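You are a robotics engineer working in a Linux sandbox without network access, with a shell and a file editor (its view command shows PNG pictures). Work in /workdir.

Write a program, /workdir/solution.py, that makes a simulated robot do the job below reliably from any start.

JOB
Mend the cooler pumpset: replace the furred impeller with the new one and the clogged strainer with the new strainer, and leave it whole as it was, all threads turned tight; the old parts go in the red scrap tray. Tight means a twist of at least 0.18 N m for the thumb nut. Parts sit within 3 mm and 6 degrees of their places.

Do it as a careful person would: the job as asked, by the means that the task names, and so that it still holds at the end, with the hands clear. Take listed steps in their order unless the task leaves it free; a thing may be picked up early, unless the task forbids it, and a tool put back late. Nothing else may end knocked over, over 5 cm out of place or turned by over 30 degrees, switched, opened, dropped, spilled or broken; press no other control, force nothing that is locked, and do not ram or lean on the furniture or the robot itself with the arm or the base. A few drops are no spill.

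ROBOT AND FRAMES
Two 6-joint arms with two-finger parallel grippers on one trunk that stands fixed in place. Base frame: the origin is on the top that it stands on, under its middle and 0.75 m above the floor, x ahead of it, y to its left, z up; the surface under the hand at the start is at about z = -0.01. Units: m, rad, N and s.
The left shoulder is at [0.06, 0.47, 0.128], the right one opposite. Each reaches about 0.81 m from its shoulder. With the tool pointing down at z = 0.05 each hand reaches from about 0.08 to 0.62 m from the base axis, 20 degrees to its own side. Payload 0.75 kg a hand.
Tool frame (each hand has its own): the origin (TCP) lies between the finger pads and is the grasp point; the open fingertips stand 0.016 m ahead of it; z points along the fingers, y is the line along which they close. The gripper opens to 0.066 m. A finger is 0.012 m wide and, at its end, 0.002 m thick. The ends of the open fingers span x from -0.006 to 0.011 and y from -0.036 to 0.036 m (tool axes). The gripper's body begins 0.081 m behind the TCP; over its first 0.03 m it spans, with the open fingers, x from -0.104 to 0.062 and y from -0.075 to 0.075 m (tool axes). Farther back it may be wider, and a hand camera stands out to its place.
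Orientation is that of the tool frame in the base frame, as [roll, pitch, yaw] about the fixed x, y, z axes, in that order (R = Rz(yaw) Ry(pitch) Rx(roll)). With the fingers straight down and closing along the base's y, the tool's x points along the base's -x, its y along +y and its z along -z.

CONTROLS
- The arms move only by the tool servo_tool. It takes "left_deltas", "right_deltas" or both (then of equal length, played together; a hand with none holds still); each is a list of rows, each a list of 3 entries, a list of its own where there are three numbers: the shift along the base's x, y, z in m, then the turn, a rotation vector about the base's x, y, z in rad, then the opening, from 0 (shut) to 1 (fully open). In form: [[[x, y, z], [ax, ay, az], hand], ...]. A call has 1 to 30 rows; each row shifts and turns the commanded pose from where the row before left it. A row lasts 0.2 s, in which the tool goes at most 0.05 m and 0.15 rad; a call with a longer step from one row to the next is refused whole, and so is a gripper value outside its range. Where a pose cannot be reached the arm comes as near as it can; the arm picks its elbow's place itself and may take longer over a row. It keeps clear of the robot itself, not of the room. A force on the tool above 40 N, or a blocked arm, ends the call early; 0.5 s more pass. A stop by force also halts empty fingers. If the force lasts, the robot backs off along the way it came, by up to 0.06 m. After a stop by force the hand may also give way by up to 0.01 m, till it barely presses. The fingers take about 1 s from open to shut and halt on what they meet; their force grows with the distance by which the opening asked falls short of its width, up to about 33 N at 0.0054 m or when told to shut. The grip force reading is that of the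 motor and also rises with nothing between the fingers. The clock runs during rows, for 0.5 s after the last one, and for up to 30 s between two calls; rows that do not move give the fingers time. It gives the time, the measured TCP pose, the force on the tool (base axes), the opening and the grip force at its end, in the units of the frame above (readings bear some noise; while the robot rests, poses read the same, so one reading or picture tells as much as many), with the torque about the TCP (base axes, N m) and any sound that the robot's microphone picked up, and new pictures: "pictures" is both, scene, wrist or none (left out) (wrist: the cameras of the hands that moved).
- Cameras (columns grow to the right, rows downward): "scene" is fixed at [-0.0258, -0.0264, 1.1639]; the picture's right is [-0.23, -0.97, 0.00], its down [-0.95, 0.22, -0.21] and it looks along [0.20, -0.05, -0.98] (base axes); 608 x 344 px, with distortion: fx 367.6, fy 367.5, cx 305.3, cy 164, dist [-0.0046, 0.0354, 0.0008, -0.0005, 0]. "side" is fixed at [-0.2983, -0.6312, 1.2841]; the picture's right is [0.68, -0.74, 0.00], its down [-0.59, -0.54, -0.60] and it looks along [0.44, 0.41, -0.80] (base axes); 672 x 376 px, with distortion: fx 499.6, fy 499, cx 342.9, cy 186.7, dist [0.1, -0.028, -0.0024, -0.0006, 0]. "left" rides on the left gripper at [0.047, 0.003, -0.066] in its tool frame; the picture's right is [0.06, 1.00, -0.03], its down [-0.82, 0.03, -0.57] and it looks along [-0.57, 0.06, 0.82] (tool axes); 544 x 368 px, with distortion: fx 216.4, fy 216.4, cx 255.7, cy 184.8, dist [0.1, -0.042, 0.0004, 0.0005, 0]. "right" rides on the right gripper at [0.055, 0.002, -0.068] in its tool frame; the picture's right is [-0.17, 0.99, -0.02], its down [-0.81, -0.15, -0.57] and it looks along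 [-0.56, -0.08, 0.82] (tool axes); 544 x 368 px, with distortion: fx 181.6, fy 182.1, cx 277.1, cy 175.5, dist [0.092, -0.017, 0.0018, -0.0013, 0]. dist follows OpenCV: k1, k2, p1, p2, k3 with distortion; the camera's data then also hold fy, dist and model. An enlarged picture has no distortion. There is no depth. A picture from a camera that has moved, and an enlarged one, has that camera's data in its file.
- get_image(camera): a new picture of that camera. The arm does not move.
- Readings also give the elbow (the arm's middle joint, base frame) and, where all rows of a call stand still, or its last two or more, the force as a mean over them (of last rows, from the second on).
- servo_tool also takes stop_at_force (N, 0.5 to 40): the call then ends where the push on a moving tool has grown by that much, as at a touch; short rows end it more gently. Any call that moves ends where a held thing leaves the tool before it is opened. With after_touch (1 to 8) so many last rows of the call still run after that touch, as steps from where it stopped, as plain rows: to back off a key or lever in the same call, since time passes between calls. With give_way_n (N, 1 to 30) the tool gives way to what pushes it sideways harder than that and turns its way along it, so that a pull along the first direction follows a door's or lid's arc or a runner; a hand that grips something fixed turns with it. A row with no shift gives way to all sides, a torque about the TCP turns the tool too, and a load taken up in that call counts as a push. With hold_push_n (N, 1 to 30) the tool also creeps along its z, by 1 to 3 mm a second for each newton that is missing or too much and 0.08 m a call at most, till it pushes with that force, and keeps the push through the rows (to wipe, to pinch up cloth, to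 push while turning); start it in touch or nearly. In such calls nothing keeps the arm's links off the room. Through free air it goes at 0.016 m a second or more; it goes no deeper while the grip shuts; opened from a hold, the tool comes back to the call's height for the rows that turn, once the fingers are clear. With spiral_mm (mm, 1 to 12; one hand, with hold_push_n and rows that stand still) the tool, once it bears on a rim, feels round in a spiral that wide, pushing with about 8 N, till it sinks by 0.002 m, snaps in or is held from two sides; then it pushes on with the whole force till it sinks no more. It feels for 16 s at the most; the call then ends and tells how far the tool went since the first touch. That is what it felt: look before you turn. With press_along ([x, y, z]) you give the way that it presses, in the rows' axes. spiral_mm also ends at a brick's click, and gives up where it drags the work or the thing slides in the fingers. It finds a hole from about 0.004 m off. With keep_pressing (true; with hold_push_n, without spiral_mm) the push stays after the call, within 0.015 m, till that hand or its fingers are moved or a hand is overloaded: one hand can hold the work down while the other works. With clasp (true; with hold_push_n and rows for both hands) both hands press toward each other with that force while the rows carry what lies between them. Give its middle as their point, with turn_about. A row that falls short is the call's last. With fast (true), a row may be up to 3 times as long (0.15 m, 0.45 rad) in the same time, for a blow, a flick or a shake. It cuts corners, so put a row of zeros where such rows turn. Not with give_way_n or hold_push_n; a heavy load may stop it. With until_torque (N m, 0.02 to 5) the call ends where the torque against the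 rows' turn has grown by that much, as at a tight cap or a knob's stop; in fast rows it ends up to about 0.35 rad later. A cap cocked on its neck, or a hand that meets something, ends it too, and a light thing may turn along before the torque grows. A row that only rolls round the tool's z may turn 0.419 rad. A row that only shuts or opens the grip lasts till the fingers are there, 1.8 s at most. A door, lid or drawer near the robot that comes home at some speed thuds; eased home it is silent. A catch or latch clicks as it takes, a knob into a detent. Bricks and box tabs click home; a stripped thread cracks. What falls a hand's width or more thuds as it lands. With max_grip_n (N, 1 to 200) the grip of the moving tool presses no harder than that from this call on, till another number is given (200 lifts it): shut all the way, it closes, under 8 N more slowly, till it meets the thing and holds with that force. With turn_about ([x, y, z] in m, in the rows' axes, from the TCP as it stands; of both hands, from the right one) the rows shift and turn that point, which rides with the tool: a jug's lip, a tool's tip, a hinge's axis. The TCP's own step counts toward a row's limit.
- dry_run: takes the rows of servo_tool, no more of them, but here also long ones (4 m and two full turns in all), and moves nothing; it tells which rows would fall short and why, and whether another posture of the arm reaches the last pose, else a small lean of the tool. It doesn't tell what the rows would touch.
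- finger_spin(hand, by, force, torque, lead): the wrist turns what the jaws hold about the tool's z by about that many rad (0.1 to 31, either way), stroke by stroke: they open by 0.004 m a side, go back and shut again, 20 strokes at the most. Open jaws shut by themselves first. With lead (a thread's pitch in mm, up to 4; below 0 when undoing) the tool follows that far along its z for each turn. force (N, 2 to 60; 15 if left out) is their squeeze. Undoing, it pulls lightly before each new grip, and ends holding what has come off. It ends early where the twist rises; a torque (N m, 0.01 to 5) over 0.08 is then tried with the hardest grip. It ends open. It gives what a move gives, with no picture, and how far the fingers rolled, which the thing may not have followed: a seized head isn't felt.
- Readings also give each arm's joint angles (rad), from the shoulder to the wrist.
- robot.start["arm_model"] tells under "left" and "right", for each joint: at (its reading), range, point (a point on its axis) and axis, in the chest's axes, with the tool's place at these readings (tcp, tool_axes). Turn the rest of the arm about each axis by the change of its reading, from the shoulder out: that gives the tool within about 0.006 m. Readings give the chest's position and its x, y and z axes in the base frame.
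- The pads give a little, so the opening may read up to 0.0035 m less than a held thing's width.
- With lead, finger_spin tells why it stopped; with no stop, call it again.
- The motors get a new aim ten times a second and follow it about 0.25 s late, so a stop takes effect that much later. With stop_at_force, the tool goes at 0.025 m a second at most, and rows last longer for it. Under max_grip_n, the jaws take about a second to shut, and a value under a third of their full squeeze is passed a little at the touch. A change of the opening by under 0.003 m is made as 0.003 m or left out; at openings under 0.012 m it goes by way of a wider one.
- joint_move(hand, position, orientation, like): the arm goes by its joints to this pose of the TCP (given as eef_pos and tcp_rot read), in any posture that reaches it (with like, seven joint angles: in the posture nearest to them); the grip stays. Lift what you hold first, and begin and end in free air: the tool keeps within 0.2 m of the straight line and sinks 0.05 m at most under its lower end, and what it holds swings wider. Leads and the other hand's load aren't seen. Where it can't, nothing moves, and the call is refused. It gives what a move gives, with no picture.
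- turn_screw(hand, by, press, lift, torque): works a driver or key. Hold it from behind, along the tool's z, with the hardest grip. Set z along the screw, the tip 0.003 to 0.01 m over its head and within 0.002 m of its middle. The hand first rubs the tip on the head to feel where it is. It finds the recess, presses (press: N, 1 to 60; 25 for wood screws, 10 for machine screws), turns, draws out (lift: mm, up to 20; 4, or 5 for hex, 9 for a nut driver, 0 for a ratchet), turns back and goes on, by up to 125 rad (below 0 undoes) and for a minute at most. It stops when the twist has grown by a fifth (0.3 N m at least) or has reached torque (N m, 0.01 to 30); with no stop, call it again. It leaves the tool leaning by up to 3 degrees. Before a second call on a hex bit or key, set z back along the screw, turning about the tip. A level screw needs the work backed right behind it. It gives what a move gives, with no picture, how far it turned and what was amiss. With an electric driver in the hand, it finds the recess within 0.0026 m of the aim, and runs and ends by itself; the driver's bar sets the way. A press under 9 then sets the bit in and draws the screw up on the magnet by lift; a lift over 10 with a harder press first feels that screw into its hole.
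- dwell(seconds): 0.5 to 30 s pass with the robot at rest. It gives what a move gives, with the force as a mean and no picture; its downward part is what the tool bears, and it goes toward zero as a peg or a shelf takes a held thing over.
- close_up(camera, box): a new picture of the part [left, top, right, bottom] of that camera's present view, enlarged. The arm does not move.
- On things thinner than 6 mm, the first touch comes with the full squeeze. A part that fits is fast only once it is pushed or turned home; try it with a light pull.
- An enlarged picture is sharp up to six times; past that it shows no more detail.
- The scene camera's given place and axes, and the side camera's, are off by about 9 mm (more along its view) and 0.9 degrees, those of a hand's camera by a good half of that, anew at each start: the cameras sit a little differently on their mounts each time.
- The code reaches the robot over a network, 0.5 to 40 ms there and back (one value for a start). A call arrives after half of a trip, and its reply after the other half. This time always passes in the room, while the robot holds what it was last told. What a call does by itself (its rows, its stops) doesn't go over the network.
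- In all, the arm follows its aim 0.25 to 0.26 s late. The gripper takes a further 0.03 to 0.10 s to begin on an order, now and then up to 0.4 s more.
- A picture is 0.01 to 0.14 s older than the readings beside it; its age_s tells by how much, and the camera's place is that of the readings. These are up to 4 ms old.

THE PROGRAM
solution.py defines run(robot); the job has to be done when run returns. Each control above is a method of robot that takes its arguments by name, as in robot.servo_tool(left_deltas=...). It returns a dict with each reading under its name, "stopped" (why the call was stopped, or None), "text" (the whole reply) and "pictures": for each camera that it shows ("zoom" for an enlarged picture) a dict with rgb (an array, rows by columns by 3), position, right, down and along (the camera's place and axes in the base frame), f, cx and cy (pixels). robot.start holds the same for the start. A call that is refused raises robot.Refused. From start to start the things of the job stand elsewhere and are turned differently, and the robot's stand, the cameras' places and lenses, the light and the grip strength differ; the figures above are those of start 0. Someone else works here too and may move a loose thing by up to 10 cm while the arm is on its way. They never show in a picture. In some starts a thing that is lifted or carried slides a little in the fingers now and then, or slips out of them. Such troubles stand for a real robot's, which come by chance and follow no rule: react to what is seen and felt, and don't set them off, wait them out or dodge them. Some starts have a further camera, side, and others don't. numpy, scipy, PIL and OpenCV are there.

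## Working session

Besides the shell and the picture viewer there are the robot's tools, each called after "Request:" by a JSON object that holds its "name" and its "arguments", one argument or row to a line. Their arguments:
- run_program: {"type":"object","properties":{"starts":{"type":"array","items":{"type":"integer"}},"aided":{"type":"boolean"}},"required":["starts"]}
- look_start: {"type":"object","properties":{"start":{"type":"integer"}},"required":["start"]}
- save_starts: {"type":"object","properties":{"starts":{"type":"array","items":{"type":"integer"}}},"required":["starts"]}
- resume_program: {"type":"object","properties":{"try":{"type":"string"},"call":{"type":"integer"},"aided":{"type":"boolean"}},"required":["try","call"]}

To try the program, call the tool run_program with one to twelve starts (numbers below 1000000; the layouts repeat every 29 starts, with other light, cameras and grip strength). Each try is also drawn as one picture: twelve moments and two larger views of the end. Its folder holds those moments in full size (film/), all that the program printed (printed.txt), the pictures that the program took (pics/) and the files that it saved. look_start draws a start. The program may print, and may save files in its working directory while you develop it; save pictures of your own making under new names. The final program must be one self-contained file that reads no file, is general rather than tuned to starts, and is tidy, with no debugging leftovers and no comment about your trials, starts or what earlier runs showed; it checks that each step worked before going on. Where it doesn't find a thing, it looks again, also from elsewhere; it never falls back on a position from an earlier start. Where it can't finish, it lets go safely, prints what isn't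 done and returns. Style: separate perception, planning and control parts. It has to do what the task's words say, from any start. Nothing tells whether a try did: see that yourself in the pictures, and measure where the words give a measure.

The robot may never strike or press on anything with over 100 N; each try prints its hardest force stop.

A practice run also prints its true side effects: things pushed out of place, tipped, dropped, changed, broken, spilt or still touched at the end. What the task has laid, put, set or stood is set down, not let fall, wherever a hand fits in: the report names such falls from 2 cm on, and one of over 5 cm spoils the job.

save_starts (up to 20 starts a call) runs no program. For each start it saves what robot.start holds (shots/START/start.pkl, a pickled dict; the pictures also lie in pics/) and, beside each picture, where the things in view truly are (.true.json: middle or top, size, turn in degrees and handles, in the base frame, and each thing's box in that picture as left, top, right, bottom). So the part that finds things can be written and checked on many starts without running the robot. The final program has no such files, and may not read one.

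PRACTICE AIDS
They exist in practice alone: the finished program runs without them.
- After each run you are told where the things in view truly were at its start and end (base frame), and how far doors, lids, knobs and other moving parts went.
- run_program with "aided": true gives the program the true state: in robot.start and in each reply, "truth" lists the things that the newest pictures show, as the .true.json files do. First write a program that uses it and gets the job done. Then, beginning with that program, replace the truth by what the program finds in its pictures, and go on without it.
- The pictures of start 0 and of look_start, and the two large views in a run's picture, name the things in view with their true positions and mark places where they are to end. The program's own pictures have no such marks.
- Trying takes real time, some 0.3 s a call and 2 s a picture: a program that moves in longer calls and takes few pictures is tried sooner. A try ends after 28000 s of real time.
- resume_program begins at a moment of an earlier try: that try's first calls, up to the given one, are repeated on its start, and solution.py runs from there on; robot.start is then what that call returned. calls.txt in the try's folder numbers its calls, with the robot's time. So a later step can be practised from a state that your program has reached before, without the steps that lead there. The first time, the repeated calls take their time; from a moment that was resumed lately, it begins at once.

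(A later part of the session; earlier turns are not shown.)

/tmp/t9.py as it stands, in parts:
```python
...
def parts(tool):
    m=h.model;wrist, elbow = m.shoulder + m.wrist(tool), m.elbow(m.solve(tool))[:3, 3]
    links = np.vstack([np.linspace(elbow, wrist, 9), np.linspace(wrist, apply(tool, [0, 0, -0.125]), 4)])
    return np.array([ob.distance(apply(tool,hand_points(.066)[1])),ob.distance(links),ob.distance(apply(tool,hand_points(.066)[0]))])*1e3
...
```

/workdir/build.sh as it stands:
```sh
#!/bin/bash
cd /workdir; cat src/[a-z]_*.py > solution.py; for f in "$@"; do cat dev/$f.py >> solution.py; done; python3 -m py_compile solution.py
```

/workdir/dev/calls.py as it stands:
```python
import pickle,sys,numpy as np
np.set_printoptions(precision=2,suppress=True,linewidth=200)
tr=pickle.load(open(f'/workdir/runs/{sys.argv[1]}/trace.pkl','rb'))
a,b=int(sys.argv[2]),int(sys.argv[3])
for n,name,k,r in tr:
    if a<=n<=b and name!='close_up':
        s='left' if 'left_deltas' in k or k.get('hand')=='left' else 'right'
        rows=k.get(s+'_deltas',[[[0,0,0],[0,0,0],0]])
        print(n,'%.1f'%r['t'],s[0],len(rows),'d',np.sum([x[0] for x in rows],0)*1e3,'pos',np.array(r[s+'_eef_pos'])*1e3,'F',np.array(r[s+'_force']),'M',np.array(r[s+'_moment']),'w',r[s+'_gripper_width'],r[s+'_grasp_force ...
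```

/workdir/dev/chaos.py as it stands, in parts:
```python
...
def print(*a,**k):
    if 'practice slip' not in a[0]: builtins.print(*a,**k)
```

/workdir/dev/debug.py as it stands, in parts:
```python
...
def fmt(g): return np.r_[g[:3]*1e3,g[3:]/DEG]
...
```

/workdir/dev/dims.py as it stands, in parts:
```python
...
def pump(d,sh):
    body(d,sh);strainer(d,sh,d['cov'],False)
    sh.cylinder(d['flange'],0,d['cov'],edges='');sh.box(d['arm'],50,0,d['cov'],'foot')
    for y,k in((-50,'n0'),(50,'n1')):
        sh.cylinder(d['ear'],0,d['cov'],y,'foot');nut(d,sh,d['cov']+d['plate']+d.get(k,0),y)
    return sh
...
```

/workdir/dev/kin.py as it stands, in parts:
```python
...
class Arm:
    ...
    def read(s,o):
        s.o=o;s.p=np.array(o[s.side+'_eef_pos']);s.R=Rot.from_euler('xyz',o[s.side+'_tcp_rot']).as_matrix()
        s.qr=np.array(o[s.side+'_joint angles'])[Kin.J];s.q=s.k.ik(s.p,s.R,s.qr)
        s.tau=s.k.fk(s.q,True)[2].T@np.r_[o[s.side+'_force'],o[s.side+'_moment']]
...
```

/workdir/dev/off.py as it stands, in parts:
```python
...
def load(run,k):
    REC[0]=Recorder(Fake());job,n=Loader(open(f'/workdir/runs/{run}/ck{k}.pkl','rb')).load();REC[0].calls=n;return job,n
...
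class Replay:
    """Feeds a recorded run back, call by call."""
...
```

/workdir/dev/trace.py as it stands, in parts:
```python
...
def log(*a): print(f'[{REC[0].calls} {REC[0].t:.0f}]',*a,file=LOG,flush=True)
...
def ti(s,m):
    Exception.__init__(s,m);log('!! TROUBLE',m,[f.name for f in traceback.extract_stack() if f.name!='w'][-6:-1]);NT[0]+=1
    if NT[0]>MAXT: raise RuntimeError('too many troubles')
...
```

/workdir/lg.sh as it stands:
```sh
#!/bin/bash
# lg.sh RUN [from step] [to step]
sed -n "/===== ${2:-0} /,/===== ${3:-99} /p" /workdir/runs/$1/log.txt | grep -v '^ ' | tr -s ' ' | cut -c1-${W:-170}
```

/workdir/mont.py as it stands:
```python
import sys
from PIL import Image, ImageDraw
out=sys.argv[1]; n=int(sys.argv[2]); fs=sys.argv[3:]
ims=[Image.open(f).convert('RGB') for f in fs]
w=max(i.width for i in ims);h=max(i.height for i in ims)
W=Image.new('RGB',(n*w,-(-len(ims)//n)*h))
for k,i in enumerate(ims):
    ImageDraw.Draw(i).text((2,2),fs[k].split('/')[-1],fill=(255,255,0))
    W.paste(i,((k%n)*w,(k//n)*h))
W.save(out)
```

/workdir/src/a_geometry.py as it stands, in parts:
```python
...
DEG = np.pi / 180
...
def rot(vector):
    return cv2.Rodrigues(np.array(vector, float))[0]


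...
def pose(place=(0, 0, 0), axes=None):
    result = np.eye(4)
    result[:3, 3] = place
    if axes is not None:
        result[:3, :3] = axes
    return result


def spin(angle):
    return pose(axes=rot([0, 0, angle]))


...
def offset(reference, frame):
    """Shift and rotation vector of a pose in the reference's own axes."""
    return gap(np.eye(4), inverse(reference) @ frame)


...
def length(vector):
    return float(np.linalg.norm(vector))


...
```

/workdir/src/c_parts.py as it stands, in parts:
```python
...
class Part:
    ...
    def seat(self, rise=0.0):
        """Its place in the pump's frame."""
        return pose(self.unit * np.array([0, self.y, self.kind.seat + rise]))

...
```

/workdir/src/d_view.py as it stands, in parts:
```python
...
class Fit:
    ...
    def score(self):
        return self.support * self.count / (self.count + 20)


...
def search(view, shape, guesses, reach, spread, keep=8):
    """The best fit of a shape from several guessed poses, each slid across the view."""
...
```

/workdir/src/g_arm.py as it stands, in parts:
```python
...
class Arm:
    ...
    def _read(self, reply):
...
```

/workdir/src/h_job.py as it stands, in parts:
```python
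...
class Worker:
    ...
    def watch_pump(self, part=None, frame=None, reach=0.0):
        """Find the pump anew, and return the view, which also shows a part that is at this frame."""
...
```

Request:
{"name": "run_program", "arguments": {
  "starts": [0,1,3,4,6,7],
  "aided": true
}}

```text
start 0: the program ran to its end; ended at 594 s after 345 calls; force stops 0; side effects: wp strainer old was dropped, not set down; picture: runs/035_start0/film.png
truly, at the start (base frame, m): new impeller middle [0.13, -0.067, 0.005], turned 19.0 degrees; pump cover middle [0.289, -0.012, 0.128], turned -96.0 degrees; new strainer middle [0.333, -0.266, 0.007], turned 109.0 degrees; thumb nut middle [0.294, 0.038, 0.15], turned -96.0 degrees; thumb nut middle [0.284, -0.062, 0.153], turned 13.0 degrees; clogged strainer middle [0.289, -0.012, 0.14], turned -96.0 degrees; red scrap tray top [0.348, 0.278, -0.005], turned -93.0 degrees; cooler pumpset leaflet middle [0.596, -0.303, 0.122], turned -96.0 degrees; red scrap tray middle [0.348, 0.278, 0.006], turned -93.0 degrees; peg block middle [0.186, -0.381, 0.012], turned -91.0 degrees
truly, at the end (base frame, m): new impeller middle [0.13, -0.067, 0.005], turned 19.0 degrees; pump cover middle [0.288, -0.012, 0.128], turned -96.0 degrees; new strainer middle [0.333, -0.266, 0.007], turned 109.0 degrees; thumb nut middle [0.203, 0.13, 0.001], turned 30.0 degrees; thumb nut middle [0.284, -0.164, 0.014], turned 0.0 degrees; furred impeller middle [0.289, -0.012, 0.117], turned -96.0 degrees; clogged strainer middle [0.516, 0.123, 0.007], turned -88.0 degrees; red scrap tray top [0.348, 0.278, -0.005], turned -93.0 degrees; peg block middle [0.186, -0.381, 0.012], turned -91.0 degrees; red scrap tray middle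 [0.348, 0.278, 0.006], turned -93.0 degrees; cooler pumpset leaflet middle [0.596, -0.303, 0.122], turned -96.0 degrees
Trying to scrap the clogged strainer: the clogged strainer is not seen on the pump.
Trying to scrap the clogged strainer: the fingers missed the clogged strainer.
Trying to scrap the clogged strainer: the fingers missed the clogged strainer.
Trying to scrap the clogged strainer: the clogged strainer is not seen on the pump.
Trying to scrap the clogged strainer: the left hand met something.
GAVE UP 3

start 1: the program ran to its end; ended at 599 s after 356 calls; force stops 0; side effects: wp strainer old on the floor; wp nut1 on the floor; wp strainer old was dropped, not set down; picture: runs/035_start1/film.png
truly, at the start (base frame, m): new impeller middle [0.251, -0.337, 0.008], turned 153.0 degrees; pump cover middle [0.338, -0.091, 0.126], turned -85.0 degrees; new strainer middle [0.457, -0.371, 0.01], turned 160.0 degrees; thumb nut middle [0.333, -0.043, 0.147], turned -85.0 degrees; thumb nut middle [0.342, -0.139, 0.149], turned -44.0 degrees; clogged strainer middle [0.338, -0.091, 0.137], turned -85.0 degrees; red scrap tray top [0.197, 0.176, -0.002], turned -86.0 degrees; peg block middle [0.303, -0.511, 0.015], turned -117.0 degrees
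truly, at the end (base frame, m): new impeller middle [0.251, -0.337, 0.008], turned 153.0 degrees; pump cover middle [0.338, -0.092, 0.126], turned -85.0 degrees; new strainer middle [0.457, -0.371, 0.01], turned 160.0 degrees; thumb nut middle [0.15, -0.13, 0.005], turned 24.0 degrees; thumb nut middle [-0.239, -0.196, -0.724], turned -28.0 degrees; furred impeller middle [0.338, -0.091, 0.115], turned -85.0 degrees; clogged strainer middle [-0.927, -0.494, -0.719], turned -61.0 degrees; red scrap tray top [0.197, 0.176, -0.002], turned -86.0 degrees; peg block middle [0.303, -0.511, 0.015], turned -117.0 degrees; red scrap tray middle [0.197, 0.176, 0.009], turned -86.0 degrees
Trying to scrap the clogged strainer: the fingers missed the clogged strainer.
Trying to scrap the clogged strainer: the clogged strainer is not seen on the pump.
Trying to scrap the clogged strainer: the clogged strainer is not seen on the pump.
Trying to scrap the clogged strainer: the clogged strainer is not seen on the pump.
Trying to scrap the clogged strainer: the right hand met something.
GAVE UP 3

start 3: the program ran to its end; ended at 359 s after 189 calls; force stops 0; side effects: none; picture: runs/035_start3/film.png
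truly, at the start (base frame, m): new impeller middle [0.085, -0.213, 0.006], turned 70.0 degrees; pump cover middle [0.227, -0.025, 0.128], turned -85.0 degrees; new strainer middle [0.287, -0.231, 0.008], turned -51.0 degrees; thumb nut middle [0.222, 0.025, 0.15], turned -85.0 degrees; thumb nut middle [0.231, -0.075, 0.15], turned -85.0 degrees; clogged strainer middle [0.227, -0.025, 0.14], turned -85.0 degrees; red scrap tray top [0.268, 0.305, -0.005], turned -43.0 degrees; cooler pumpset leaflet middle [0.556, -0.135, 0.118], turned -80.0 degrees; red scrap tray middle [0.268, 0.305, 0.007], turned -43.0 degrees; peg block middle [0.269, -0.414, 0.004], turned -62.0 degrees
truly, at the end (base frame, m): new impeller middle [0.085, -0.213, 0.006], turned 70.0 degrees; pump cover middle [0.227, -0.025, 0.128], turned -85.0 degrees; new strainer middle [0.287, -0.231, 0.008], turned -51.0 degrees; thumb nut middle [0.222, 0.025, 0.15], turned -85.0 degrees; thumb nut middle [0.221, -0.08, 0.154], turned -45.0 degrees; clogged strainer middle [0.227, -0.025, 0.14], turned -85.0 degrees; red scrap tray top [0.268, 0.305, -0.005], turned -43.0 degrees; peg block middle [0.269, -0.414, 0.004], turned -62.0 degrees; red scrap tray middle [0.268, 0.305, 0.007], turned -43.0 degrees
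Trying to take off the right nut: the right nut slipped from the fingers.
Trying to take off the right nut: the right nut is not seen on the pump.
Trying to take off the right nut: the right nut is not seen on the pump.
Trying to take off the right nut: the right nut is not seen on the pump.
Trying to take off the right nut: the right nut is not seen on the pump.
GAVE UP 1

start 4: the program ran to its end; ended at 762 s after 510 calls; force stops 0; side effects: wp strainer old was dropped, not set down; picture: runs/035_start4/film.png
truly, at the start (base frame, m): new impeller middle [0.177, -0.091, 0.012], turned -132.0 degrees; pump cover middle [0.289, -0.069, 0.144], turned -86.0 degrees; new strainer middle [0.1, -0.269, 0.014], turned -107.0 degrees; thumb nut middle [0.285, -0.015, 0.17], turned 90.0 degrees; thumb nut middle [0.293, -0.123, 0.168], turned -86.0 degrees; clogged strainer middle [0.289, -0.069, 0.157], turned -86.0 degrees; red scrap tray top [0.37, 0.226, 0.0], turned -118.0 degrees; peg block middle [0.324, -0.446, 0.019], turned -117.0 degrees; cooler pumpset leaflet middle [0.583, -0.198, 0.119], turned -70.0 degrees; red scrap tray middle [0.37, 0.226, 0.011], turned -118.0 degrees
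truly, at the end (base frame, m): new impeller middle [0.177, -0.091, 0.012], turned -132.0 degrees; pump cover middle [0.289, -0.069, 0.144], turned -86.0 degrees; new strainer middle [0.1, -0.269, 0.014], turned -107.0 degrees; thumb nut middle [0.151, 0.25, 0.007], turned 162.0 degrees; thumb nut middle [0.169, -0.348, 0.007], turned -92.0 degrees; furred impeller middle [0.289, -0.069, 0.132], turned -86.0 degrees; clogged strainer middle [0.117, 0.102, 0.014], turned 25.0 degrees; red scrap tray top [0.37, 0.226, 0.0], turned -118.0 degrees; peg block middle [0.324, -0.446, 0.019], turned -117.0 degrees; red scrap tray middle [0.37, 0.226, 0.011], turned -118.0 degrees
Trying to scrap the clogged strainer: the clogged strainer is not where it was.
Trying to scrap the clogged strainer: the clogged strainer is not where it was.
Trying to scrap the clogged strainer: the clogged strainer is not where it was.
Trying to scrap the clogged strainer: the clogged strainer is not where it was.
Trying to scrap the clogged strainer: the clogged strainer is not where it was.
GAVE UP 3

start 6: the program ran to its end; ended at 1020 s after 672 calls; force stops 0; side effects: none; picture: runs/035_start6/film.png
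truly, at the start (base frame, m): new impeller middle [0.236, -0.241, 0.014], turned 133.0 degrees; pump cover middle [0.275, -0.035, 0.147], turned -87.0 degrees; new strainer middle [0.352, -0.273, 0.016], turned -48.0 degrees; thumb nut middle [0.272, 0.02, 0.172], turned -87.0 degrees; thumb nut middle [0.279, -0.089, 0.172], turned -87.0 degrees; clogged strainer middle [0.275, -0.035, 0.16], turned -87.0 degrees; red scrap tray top [0.406, 0.256, 0.002], turned -109.0 degrees; cooler pumpset leaflet middle [0.585, -0.234, 0.129], turned -82.0 degrees; peg block middle [0.254, -0.371, 0.012], turned -52.0 degrees; red scrap tray middle [0.406, 0.256, 0.013], turned -109.0 degrees
truly, at the end (base frame, m): new impeller middle [0.236, -0.241, 0.014], turned 133.0 degrees; pump cover middle [0.397, -0.488, 0.007], turned -179.0 degrees; new strainer middle [0.352, -0.273, 0.016], turned -48.0 degrees; thumb nut middle [0.431, 0.028, 0.009], turned 97.0 degrees; thumb nut middle [0.094, -0.165, 0.009], turned -13.0 degrees; furred impeller middle [0.268, -0.046, 0.146], turned -83.0 degrees; clogged strainer middle [0.39, 0.245, 0.02], turned -72.0 degrees; red scrap tray top [0.406, 0.256, 0.002], turned -109.0 degrees; peg block middle [0.254, -0.371, 0.012], turned -52.0 degrees; red scrap tray middle [0.406, 0.256, 0.013], turned -109.0 degrees
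Trying to scrap the clogged strainer: the clogged strainer has been moved.
Trying to scrap the clogged strainer: the fingers missed the clogged strainer.
Trying to scrap the clogged strainer: the clogged strainer has been moved.
Trying to scrap the furred impeller: the furred impeller is out of reach.
Trying to scrap the furred impeller: the furred impeller is out of reach.
Trying to scrap the furred impeller: the furred impeller is out of reach.
Trying to scrap the furred impeller: the furred impeller is out of reach.
Trying to scrap the furred impeller: the furred impeller is out of reach.
GAVE UP 5

start 7: the program ran to its end; ended at 504 s after 270 calls; force stops 0; side effects: none; picture: runs/035_start7/film.png
truly, at the start (base frame, m): new impeller middle [0.337, -0.232, 0.005], turned -178.0 degrees; pump cover middle [0.329, -0.028, 0.131], turned -96.0 degrees; new strainer middle [0.214, -0.142, 0.007], turned 22.0 degrees; thumb nut middle [0.334, 0.024, 0.154], turned -96.0 degrees; thumb nut middle [0.324, -0.079, 0.154], turned -96.0 degrees; clogged strainer middle [0.329, -0.028, 0.144], turned -96.0 degrees; red scrap tray top [0.202, 0.235, -0.006], turned -110.0 degrees; red scrap tray middle [0.202, 0.235, 0.006], turned -110.0 degrees; cooler pumpset leaflet middle [0.587, -0.246, 0.122], turned -98.0 degrees; peg block middle [0.228, -0.449, 0.003], turned -142.0 degrees
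truly, at the end (base frame, m): new impeller middle [0.337, -0.232, 0.005], turned -178.0 degrees; pump cover middle [0.329, -0.028, 0.131], turned -96.0 degrees; new strainer middle [0.214, -0.142, 0.007], turned 22.0 degrees; thumb nut middle [0.344, 0.02, 0.159], turned 159.0 degrees; thumb nut middle [0.224, -0.099, 0.002], turned 32.0 degrees; clogged strainer middle [0.328, -0.028, 0.144], turned -96.0 degrees; red scrap tray top [0.202, 0.235, -0.006], turned -110.0 degrees; peg block middle [0.228, -0.449, 0.003], turned -142.0 degrees; red scrap tray middle [0.202, 0.235, 0.006], turned -110.0 degrees
Trying to take off the left nut: the left nut is not seen on the pump.
Trying to take off the left nut: the left nut is not seen on the pump.
Trying to take off the left nut: the left nut is not seen on the pump.
Trying to take off the left nut: the left nut is not seen on the pump.
Trying to take off the left nut: the left nut is not seen on the pump.
GAVE UP 2
```

```bash
cd /workdir && for s in 0 1 3 4 6 7; do echo == $s; grep 'TROUBLE\|seek_on\|spot_part\|plan ' runs/035_start$s/log.txt | sed "s/ \['.*//; s/!! TROUBLE//" | tr -s ' ' | cut -c1-130 | head -$([ $s = 6 ] && echo 42 || echo 13); done
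```

```text
== 0
[31 56] spot_part new impeller True 0.80 [130.05 -70.12 -5.87 0.31]
[32 56] spot_part new strainer True 0.81 [ 334.91 -269.98 -5.69 0.3 ]
[108 164] practice slip of the right nut at 22
[120 197] seek_on_pump right nut False 0.69 0.55 rise 19.0 [0. 0. 0. 0. 0. 0.]
[213 349] practice slip of the left nut at 25
[223 380] seek_on_pump left nut False 0.71 0.40 rise 18.1 [0. 0. 0. 0. 0. 0.]
[228 392] plan clogged strainer left cost 0.2 slant -6 to tray [0.33 0.25] yaw 5
[253 421] practice slip of the clogged strainer at 26
[259 430] seek_on_pump clogged strainer True 0.80 0.56 rise -7.1 [ 0.23 3.2 0. -11.35 -12.35 0.2 ]
[264 441] plan clogged strainer left cost 0.4 slant -12 to tray [0.33 0.25] yaw 5
[268 455] the clogged strainer is not seen on the pump
[277 473] plan clogged strainer left cost 5.4 slant 12 to tray [0.35 0.28] yaw -10
[286 486] the fingers missed the clogged strainer
== 1
[31 55] spot_part new impeller True 0.78 [ 260.06 -339.19 -5.9 0.26]
[32 55] spot_part new strainer True 0.83 [ 469.96 -371.57 -5.68 0.32]
[111 166] practice slip of the right nut at 24
[123 199] seek_on_pump right nut False 0.76 0.54 rise 17.2 [0. 0. 0. 0. 0. 0.]
[227 360] practice slip of the left nut at 24
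[239 393] seek_on_pump left nut False 0.78 0.44 rise 19.3 [0. 0. 0. 0. 0. 0.]
[242 403] plan clogged strainer right cost 17.7 slant 0 to table [ 0.17 -0.03] yaw -15
[276 444] practice slip of the clogged strainer at 21
[284 454] seek_on_pump clogged strainer True 0.74 0.56 rise -5.4 [ -1.27 -2.48 0. 8.37 -14.66 -1.65]
[287 463] plan clogged strainer right cost 9.2 slant 24 to tray [0.19 0.15] yaw -122
[297 477] the fingers missed the clogged strainer
[305 489] plan clogged strainer right cost 9.8 slant -24 to tray [0.19 0.15] yaw 58
[309 504] the clogged strainer is not seen on the pump
== 3
[31 58] spot_part new impeller True 0.83 [ 94.04 -210.21 -5.93 0.16]
[32 58] spot_part new strainer True 0.80 [ 297.72 -226.85 -5.81 0.21]
[103 162] practice slip of the right nut at 30
[111 177] seek_on_pump right nut True 0.67 0.69 rise 6.0 [0. 0. 0. 0. 0. 0.]
[128 209] the right nut slipped from the fingers
[136 224] seek_on_pump right nut True 0.54 0.68 rise 1.4 [0. 0. 0. 0. 0. 0.]
[143 269] the right nut is not seen on the pump
[156 294] the right nut is not seen on the pump
[169 319] the right nut is not seen on the pump
[182 344] the right nut is not seen on the pump
== 4
[31 55] spot_part new impeller True 0.80 [183.88 -93.5 -5.92 0.18]
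[32 55] spot_part new strainer True 0.79 [ 110.33 -274.58 -5.79 0.34]
[111 175] practice slip of the right nut at 28
[123 208] seek_on_pump right nut False 0.60 0.50 rise 15.7 [0. 0. 0. 0. 0. 0.]
[191 321] practice slip of the left nut at 28
[203 354] seek_on_pump left nut False 0.67 0.50 rise 15.8 [0. 0. 0. 0. 0. 0.]
[206 364] plan clogged strainer right cost 12.9 slant -6 to table [0.14 0.11] yaw 45
[240 406] practice slip of the clogged strainer at 21
[252 436] seek_on_pump clogged strainer False 0.75 0.54 rise 11.9 [0. 0. 0. 0. 0. 0.]
[261 446] spot_part clogged strainer False 0.11 None
[269 456] spot_part clogged strainer False 0.17 None
[277 462] spot_part clogged strainer False 0.05 None
[282 468] spot_part clogged strainer False 0.23 None
== 6
[31 59] spot_part new impeller True 0.82 [ 232.36 -239.07 -5.82 0.4 ]
[32 59] spot_part new strainer True 0.90 [ 349.04 -272.21 -5.35 1.06]
[121 192] practice slip of the right nut at 31
[132 223] seek_on_pump right nut False 0.69 0.53 rise 17.7 [0. 0. 0. 0. 0. 0.]
[222 369] practice slip of the left nut at 31
[231 398] seek_on_pump left nut False 0.72 0.40 rise 14.3 [0. 0. 0. 0. 0. 0.]
[236 410] plan clogged strainer left cost 3.0 slant 6 to tray [0.39 0.25] yaw -27
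[271 454] practice slip of the clogged strainer at 22
[281 485] seek_on_pump clogged strainer False 0.65 0.42 rise 12.3 [0. 0. 0. 0. 0. 0.]
[291 496] spot_part clogged strainer True 0.68 [356.29 5.15 1.19 9.12]
[291 496] plan clogged strainer left cost 14.9 slant 24 to tray [0.39 0.25] yaw -162
[294 510] the clogged strainer has been moved
[303 523] spot_part clogged strainer True 0.71 [356.67 5.29 0.76 8.63]
[303 523] plan clogged strainer left cost 21.0 slant 24 to tray [0.39 0.25] yaw -146
[313 545] the fingers missed the clogged strainer
[323 559] spot_part clogged strainer True 0.76 [355.7 7.54 1.95 10.77]
[323 559] plan clogged strainer left cost 33.5 slant 24 to tray [0.39 0.25] yaw -162
[326 572] the clogged strainer has been moved
[335 584] spot_part clogged strainer True 0.69 [357.1 8.62 1.24 8.86]
[335 584] plan clogged strainer left cost 18.7 slant -24 to tray [0.42 0.27] yaw 18
[349 610] practice slip of the clogged strainer at 19
[359 639] seek_on_pump clogged strainer False 0.66 0.45 rise 12.3 [0. 0. 0. 0. 0. 0.]
[365 650] spot_part clogged strainer True 0.81 [365.4 17.68 1.21 11.3 ]
[365 650] plan clogged strainer left cost 35.4 slant 6 to tray [0.39 0.25] yaw 33
[403 701] spot_part clogged strainer True 0.89 [390.35 248.91 -5.36 1.05]
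[405 701] plan cover right cost 4.9 slant 0 to table [ 0.4 -0.5] yaw -45
[423 724] practice slip of the cover at 22
[431 735] seek_on_pump cover True 0.74 0.79 rise 0.3 [-0.31 -1.06 0. -0.23 -0.09 0.15]
[434 742] plan cover right cost 4.9 slant 0 to table [ 0.4 -0.49] yaw -45
[473 789] spot_part clogged strainer True 0.88 [390.34 248.8 -5.41 0.96]
[475 789] plan furred impeller left cost 0.4 slant 6 to tray [0.45 0.3 ] yaw -20
[494 819] practice slip of the furred impeller at 43
[504 848] seek_on_pump furred impeller False 0.71 0.31 rise -0.2 [0. 0. 0. 0. 0. 0.]
[510 858] spot_part clogged strainer True 0.87 [390.34 248.83 -5.43 0.94]
[518 858] spot_part furred impeller False 0.19 None
[527 870] spot_part furred impeller False 0.35 None
[535 877] spot_part furred impeller False 0.18 None
[540 884] spot_part furred impeller False 0.19 None
[544 890] spot_part furred impeller False 0.39 None
[551 909] spot_part furred impeller False 0.19 None
[559 914] spot_part furred impeller False 0.26 None
[567 922] spot_part furred impeller False 0.64 None
== 7
[31 58] spot_part new impeller True 0.86 [ 334.3 -232.84 -5.79 0.5 ]
[32 58] spot_part new strainer True 0.94 [ 212.97 -141.03 -5.75 0.43]
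[101 161] practice slip of the right nut at 30
[113 195] seek_on_pump right nut False 0.65 0.50 rise 15.0 [0. 0. 0. 0. 0. 0.]
[201 332] practice slip of the left nut at 24
[207 344] seek_on_pump left nut True 0.60 0.76 rise 7.4 [0. 0. 0. 0. 0. 0.]
[216 369] the left nut is not seen on the pump
[228 398] the left nut is not seen on the pump
[240 428] the left nut is not seen on the pump
[252 458] the left nut is not seen on the pump
[264 487] the left nut is not seen on the pump
```

```bash
cd /workdir && grep 'spot_part.*True\|where it was' runs/035_start4/log.txt | tail -8 | head -2 | cut -c1-120; grep 'spot_part furred.*True' runs/035_start6/log.txt | head -1; R=runs/035_start; python3 mont.py /tmp/m.png 3 ${R}0/v0259.jpg ${R}0/v0263.jpg ${R}1/v0284.jpg ${R}3/v0111.jpg ${R}7/v0207.jpg ${R}4/v0256.jpg ${R}6/v0291.jpg ${R}6/v0499.jpg ${R}6/v0504.jpg
```

```text
[460 659] spot_part clogged strainer True 0.66 [122.03  99.6   -4.06   3.19]
[464 673] !! TROUBLE the clogged strainer is not where it was ['move', 'carry_out', 'pick_up', 'approach', 'watch_loose'
[625 984] spot_part furred impeller True 0.73 [ 238.07 -246.66   -5.78    0.48]Traceback (most recent call last):
  File "/workdir/mont.py", line 4, in <module>
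    ims=[Image.open(f).convert('RGB') for f in fs]
         ~~~~~~~~~~^^^
    fp = builtins.open(filename, "rb")
FileNotFoundError: [Errno 2] No such file or directory: 'runs/035_start6/v0499.jpg'
```

View /tmp/m.png

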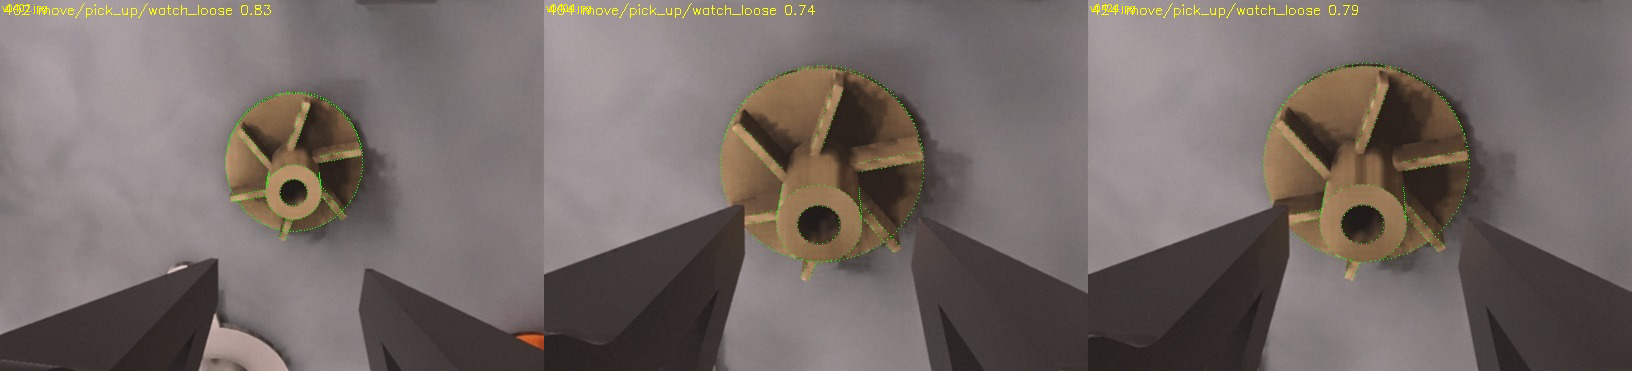

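```bash
cd /workdir && cat > mv.sh <<'E'
#!/bin/bash
# mv.sh NCOL RUN:CALL ... : montage of the overlays at or just before these calls
cd /workdir; n=$1; shift; fs=""; rm -f /tmp/m.png
for a in "$@"; do r=${a%:*}; c=${a#*:}; r=${r/_/_start}; while [ $c -gt 0 ] && [ ! -f runs/$r/v$(printf %04d $c).jpg ]; do c=$((c-1)); done; fs="$fs runs/$r/v$(printf %04d $c).jpg"; done
python3 mont.py /tmp/m.png $n $fs
E
chmod +x mv.sh; ./mv.sh 3 035_0:259 035_0:264 035_1:284 035_3:111 035_7:207 035_4:460 035_6:291 035_6:500 035_6:504
```

```text
(no output)
```

View /tmp/m.png

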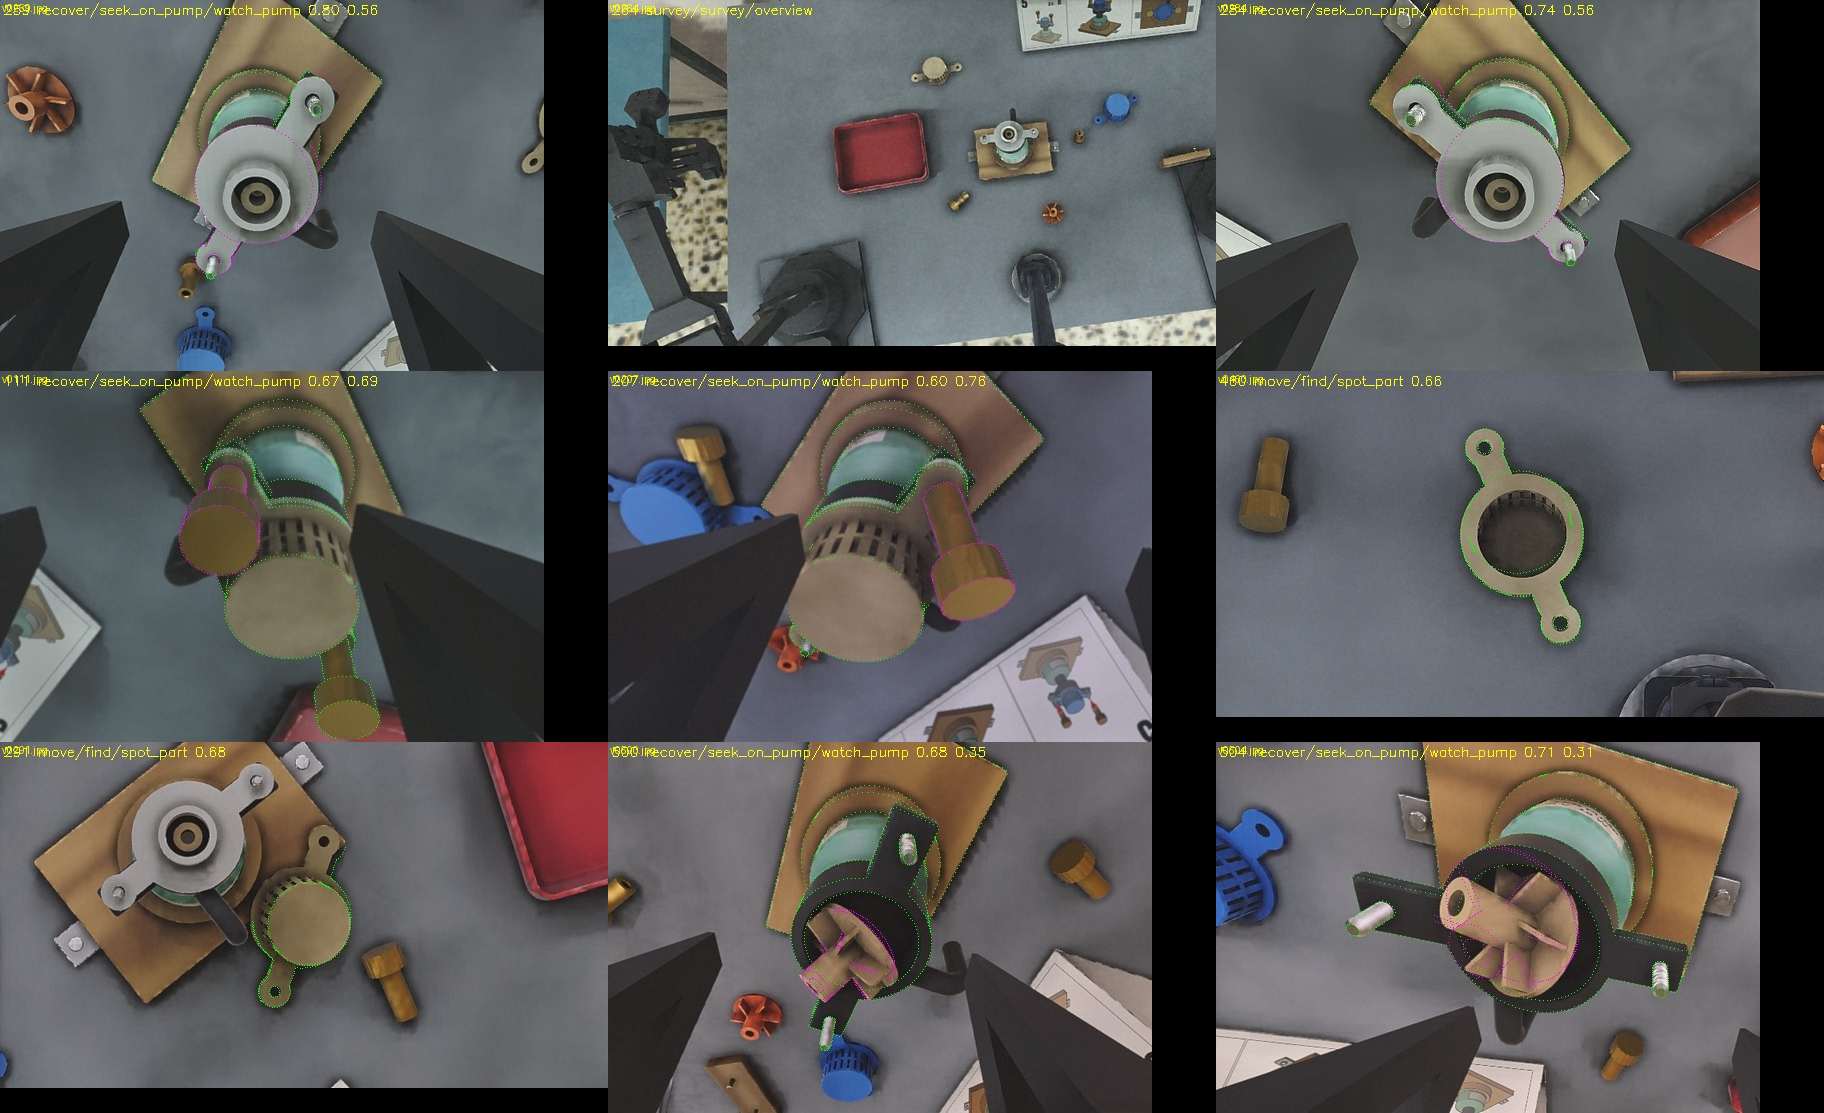

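```bash
cd /workdir && cat > /tmp/t11.py <<'E'
exec(open('/workdir/dev/off.py').read())
import re
for s in (0,1,3,4,6,7):
    run=f'035_start{s}';R=Replay(run);k=0;c0=0
    for l in open(f'/workdir/runs/{run}/log.txt'):
        if '=====' in l: k=int(l.split()[3])
        if 'slip' in l: c0=int(l[1:].split()[0])
        m=re.match(r'\[(\d+) \d+\] seek_on_pump (.*) (True|False)',l)
        if not m: continue
        job,n=load(run,k);b=job.bench;p=b.parts[m[2]];p.mounted=False;out=[]
        for c in range(c0,int(m[1])+1):
            if R.tr[c][0]!='close_up': continue
            h=job.hands[R.tr[c][1]['camera']=='right'];j=c
            while R.tr[j][0]=='close_up': j-=1
            h._read(R.tr[j][2]);R.n=c-1;REC[0].robot=R;REC[0].calls=c-1;entry=p.kind.entry-p.kind.seat
            view=job.workers[h].watch_pump(p,h.pump@p.seat(entry/2),0.03);t=time.time()
            yaws = range(-20, 31, 10) if p.kind.symmetry else [0]
            tl=range(-36,37,12)
            turns = [pose(axes=rot(np.array([a,b_,0]) * DEG))@spin(y*DEG) for a,b_,y in product(tl,tl, yaws)]
            guesses = [h.pump @ p.seat(rise) @ turn for rise in np.arange(0, entry + 6, 6) for turn in turns]
            f = search(view, p.shape, guesses, 0.02, (0.01,) * 3 + (0.2,) * 3, 14)
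            o=fmt(offset(h.pump@p.seat(),f.frame));out.append(f'{f.score():.2f} z{o[2]:.0f} r{length(o[:2]):.0f} t{length(o[3:5]):.0f}')
        print(s,m[2],m[3],out,round(time.time()-t))
E
./build.sh debug trace; python3 -W ignore /tmp/t11.py; W=150 ./lg.sh 035_start6 3 4 | grep -A8 '^.291.*plan' | cut -c1-120
```

```text
0 right nut False ['0.37 z-6 r2 t15', '0.39 z-16 r16 t16', '0.48 z-5 r2 t14'] 1
0 left nut False ['0.44 z-11 r4 t14', '0.48 z-3 r3 t14', '0.43 z-6 r3 t22'] 1
0 clogged strainer True ['0.52 z-7 r3 t16'] 4
1 right nut False ['0.41 z-11 r17 t27', '0.49 z7 r3 t21', '0.46 z-4 r3 t14'] 1
1 left nut False ['0.48 z-6 r1 t27', '0.45 z-1 r2 t20', '0.36 z2 r4 t22'] 1
1 clogged strainer True ['0.52 z-5 r3 t17'] 3
3 right nut True ['0.62 z6 r1 t0'] 1
3 right nut True ['0.67 z11 r2 t32'] 1
4 right nut False ['0.41 z5 r2 t24', '0.39 z4 r4 t24', '0.43 z1 r3 t16'] 1
4 left nut False ['0.36 z-11 r6 t43', '0.32 z-1 r11 t16', '0.42 z-11 r2 t18'] 1
4 clogged strainer False ['0.47 z-10 r2 t16', '0.52 z-6 r1 t17', '0.49 z-5 r2 t14'] 4
6 right nut False ['0.37 z-6 r24 t13', '0.43 z7 r1 t17', '0.43 z-6 r4 t9'] 1
6 left nut False ['0.44 z4 r10 t22', '0.40 z11 r3 t16', '0.35 z-4 r4 t26'] 1
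6 clogged strainer False ['0.37 z-6 r1 t7', '0.44 z-3 r4 t21', '0.42 z-5 r3 t24'] 5
6 clogged strainer False ['0.37 z-6 r1 t8', '0.38 z-5 r1 t4', '0.48 z-6 r4 t24'] 5
6 cover True ['0.75 z0 r1 t1'] 6
6 furred impeller False ['0.58 z19 r1 t51', '0.61 z19 r0 t50', '0.77 z18 r1 t51'] 3
7 right nut False ['0.41 z-9 r5 t18', '0.44 z-16 r22 t14', '0.43 z-5 r3 t14'] 1
7 left nut True ['0.69 z8 r1 t27'] 1
[291 496] plan clogged strainer left cost 14.9 slant 24 to tray [0.39 0.25] yaw -162
[294 510] watch_loose 0.52 [ 2.89 0.97 0.96 3.7 -10.55 17.05] map [359.26 8.81 2.07]
[294 510] !! TROUBLE the clogged strainer has been moved ['scrap', 'move', 'carry_out', 'pick_up', 'approach']
[303 523] spot_part clogged strainer True 0.71 [356.67 5.29 0.76 8.63]
[303 523] plan clogged strainer left cost 21.0 slant 24 to tray [0.39 0.25] yaw -146
[307 537] watch_loose 0.51 [-0.6 2.15 0.29 4.23 -3.13 -2.94] map [356.24 10.23 1.01]
[309 539] watch_loose 0.51 [-5.17 -4.39 -3.06 -0.36 -5.49 7.4 ] map [350.8 4.96 -2.16]
[313 545] !! TROUBLE the fingers missed the clogged strainer ['move', 'carry_out', 'pick_up', 'co', 'close_on']
[323 559] spot_part clogged strainer True 0.76 [355.7 7.54 1.95 10.77]
```

```bash
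cd /workdir && W=150 ./lg.sh 035_start3 1 2 | grep -A12 'seek_on' | head -13 | tail -9| cut -c1-140; python3 dev/calls.py 035_start3 120 128 | cut -c1-130;  python3 dev/calls.py 031_start14 298 300 | cut -c1-130; grep close_on runs/031_start14/log.txt | awk -F'[[ ]' '$2<300' | tail -1; ./mv.sh 3 035_6:294 035_6:307 035_6:309
```

```text
[127 205] close_on 23.5 of 24.6 hold [ 1.32 -1.15 44.59] [-0.12 -0.04]
[128 209] !! servo_tool ['stopped in row 15 (right hand): the held thing left the tool; the commanded pose is now the measured one']
[128 209] !! TROUBLE the right nut slipped from the fingers ['remove_nut', 'unscrew', 'roll', 'send', 'send']
[136 224] seek_on_pump right nut True 0.54 0.68 rise 1.4 [0. 0. 0. 0. 0. 0.]
[143 269] !! TROUBLE the right nut is not seen on the pump ['attempt', 'remove_nut', 'unscrew', 'go_over', 'watch_mounted']
[156 294] !! TROUBLE the right nut is not seen on the pump ['attempt', 'remove_nut', 'unscrew', 'go_over', 'watch_mounted']
[169 319] !! TROUBLE the right nut is not seen on the pump ['attempt', 'remove_nut', 'unscrew', 'go_over', 'watch_mounted']
[182 344] !! TROUBLE the right nut is not seen on the pump ['attempt', 'remove_nut', 'unscrew', 'go_over', 'watch_mounted']
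[189 359] cpu 62.054177687
121 198.4 r 3 d [0. 0. 0.] pos [226.3 -73.9 201.7] F [ 7.8 16.5  6.1] M [-0.38  0.07  0.02] w 0.0341 0.1 q 
122 199.6 r 3 d [ 0.27  1.92 -4.12] pos [226.5 -73.5 201.5] F [ 1.2  3.5 -1.7] M [ 0.23  0.   -0.06] w 0.0341 0.1 q 
123 200.7 r 3 d [  1.15  -0.4  -27.75] pos [228.1 -74.  178.2] F [3.4 9.5 5.1] M [-0.39  0.05  0.03] w 0.0341 0.0 q 
124 201.7 r 2 d [-1.2  -0.34 -1.08] pos [227.7 -75.1 176.2] F [3.2 6.8 3.7] M [-0.26  0.03  0.02] w 0.0341 0.1 q 
125 202.6 r 2 d [-1.77  1.18  0.01] pos [226.1 -73.9 175.9] F [4.1 7.5 3.9] M [-0.39  0.04 -0.02] w 0.0341 0.0 q 
126 203.5 r 2 d [1.3  0.29 1.02] pos [226.6 -74.1 175.9] F [1.6 2.5 0.2] M [0.03 0.1  0.05] w 0.0341 0.1 q 
127 205.3 r 3 d [0. 0. 0.] pos [228.  -75.5 175.9] F [ 2.8  0.7 -0.9] M [-0.28  0.17  0.04] w 0.0235 16.4 q 
128 209.4 r 15 d [-0.   -0.    0.01] pos [227.2 -74.8 179. ] F [-1.3 -2.2 -2. ] M [ 0.   -0.03  0.01] w 0.0 25.6 q 
298 430.1 l 2 d [ 1.42  7.23 -5.57] pos [329.8 -48.5 155.8] F [0.8 1.8 6. ] M [-0.31 -0.02 -0.13] w 0.0318 29.7 q 
299 431.4 l 2 d [-0.01  0.01  0.78] pos [329.5 -44.7 155.3] F [-12.1  27.3  -8.5] M [-0.06 -0.11 -0.08] w 0.0168 4.1 q 
300 432.0 l 2 d [-0.9   7.54 -0.16] pos [331.3 -41.7 157. ] F [-10.3  18.8  -7.1] M [-0.36 -0.12  0.01] w 0.0 23.6 q 
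[236 362] close_on 50.0 of 53.3 hold [10.68  0.64 27.54] [-23.23   0.15]
```

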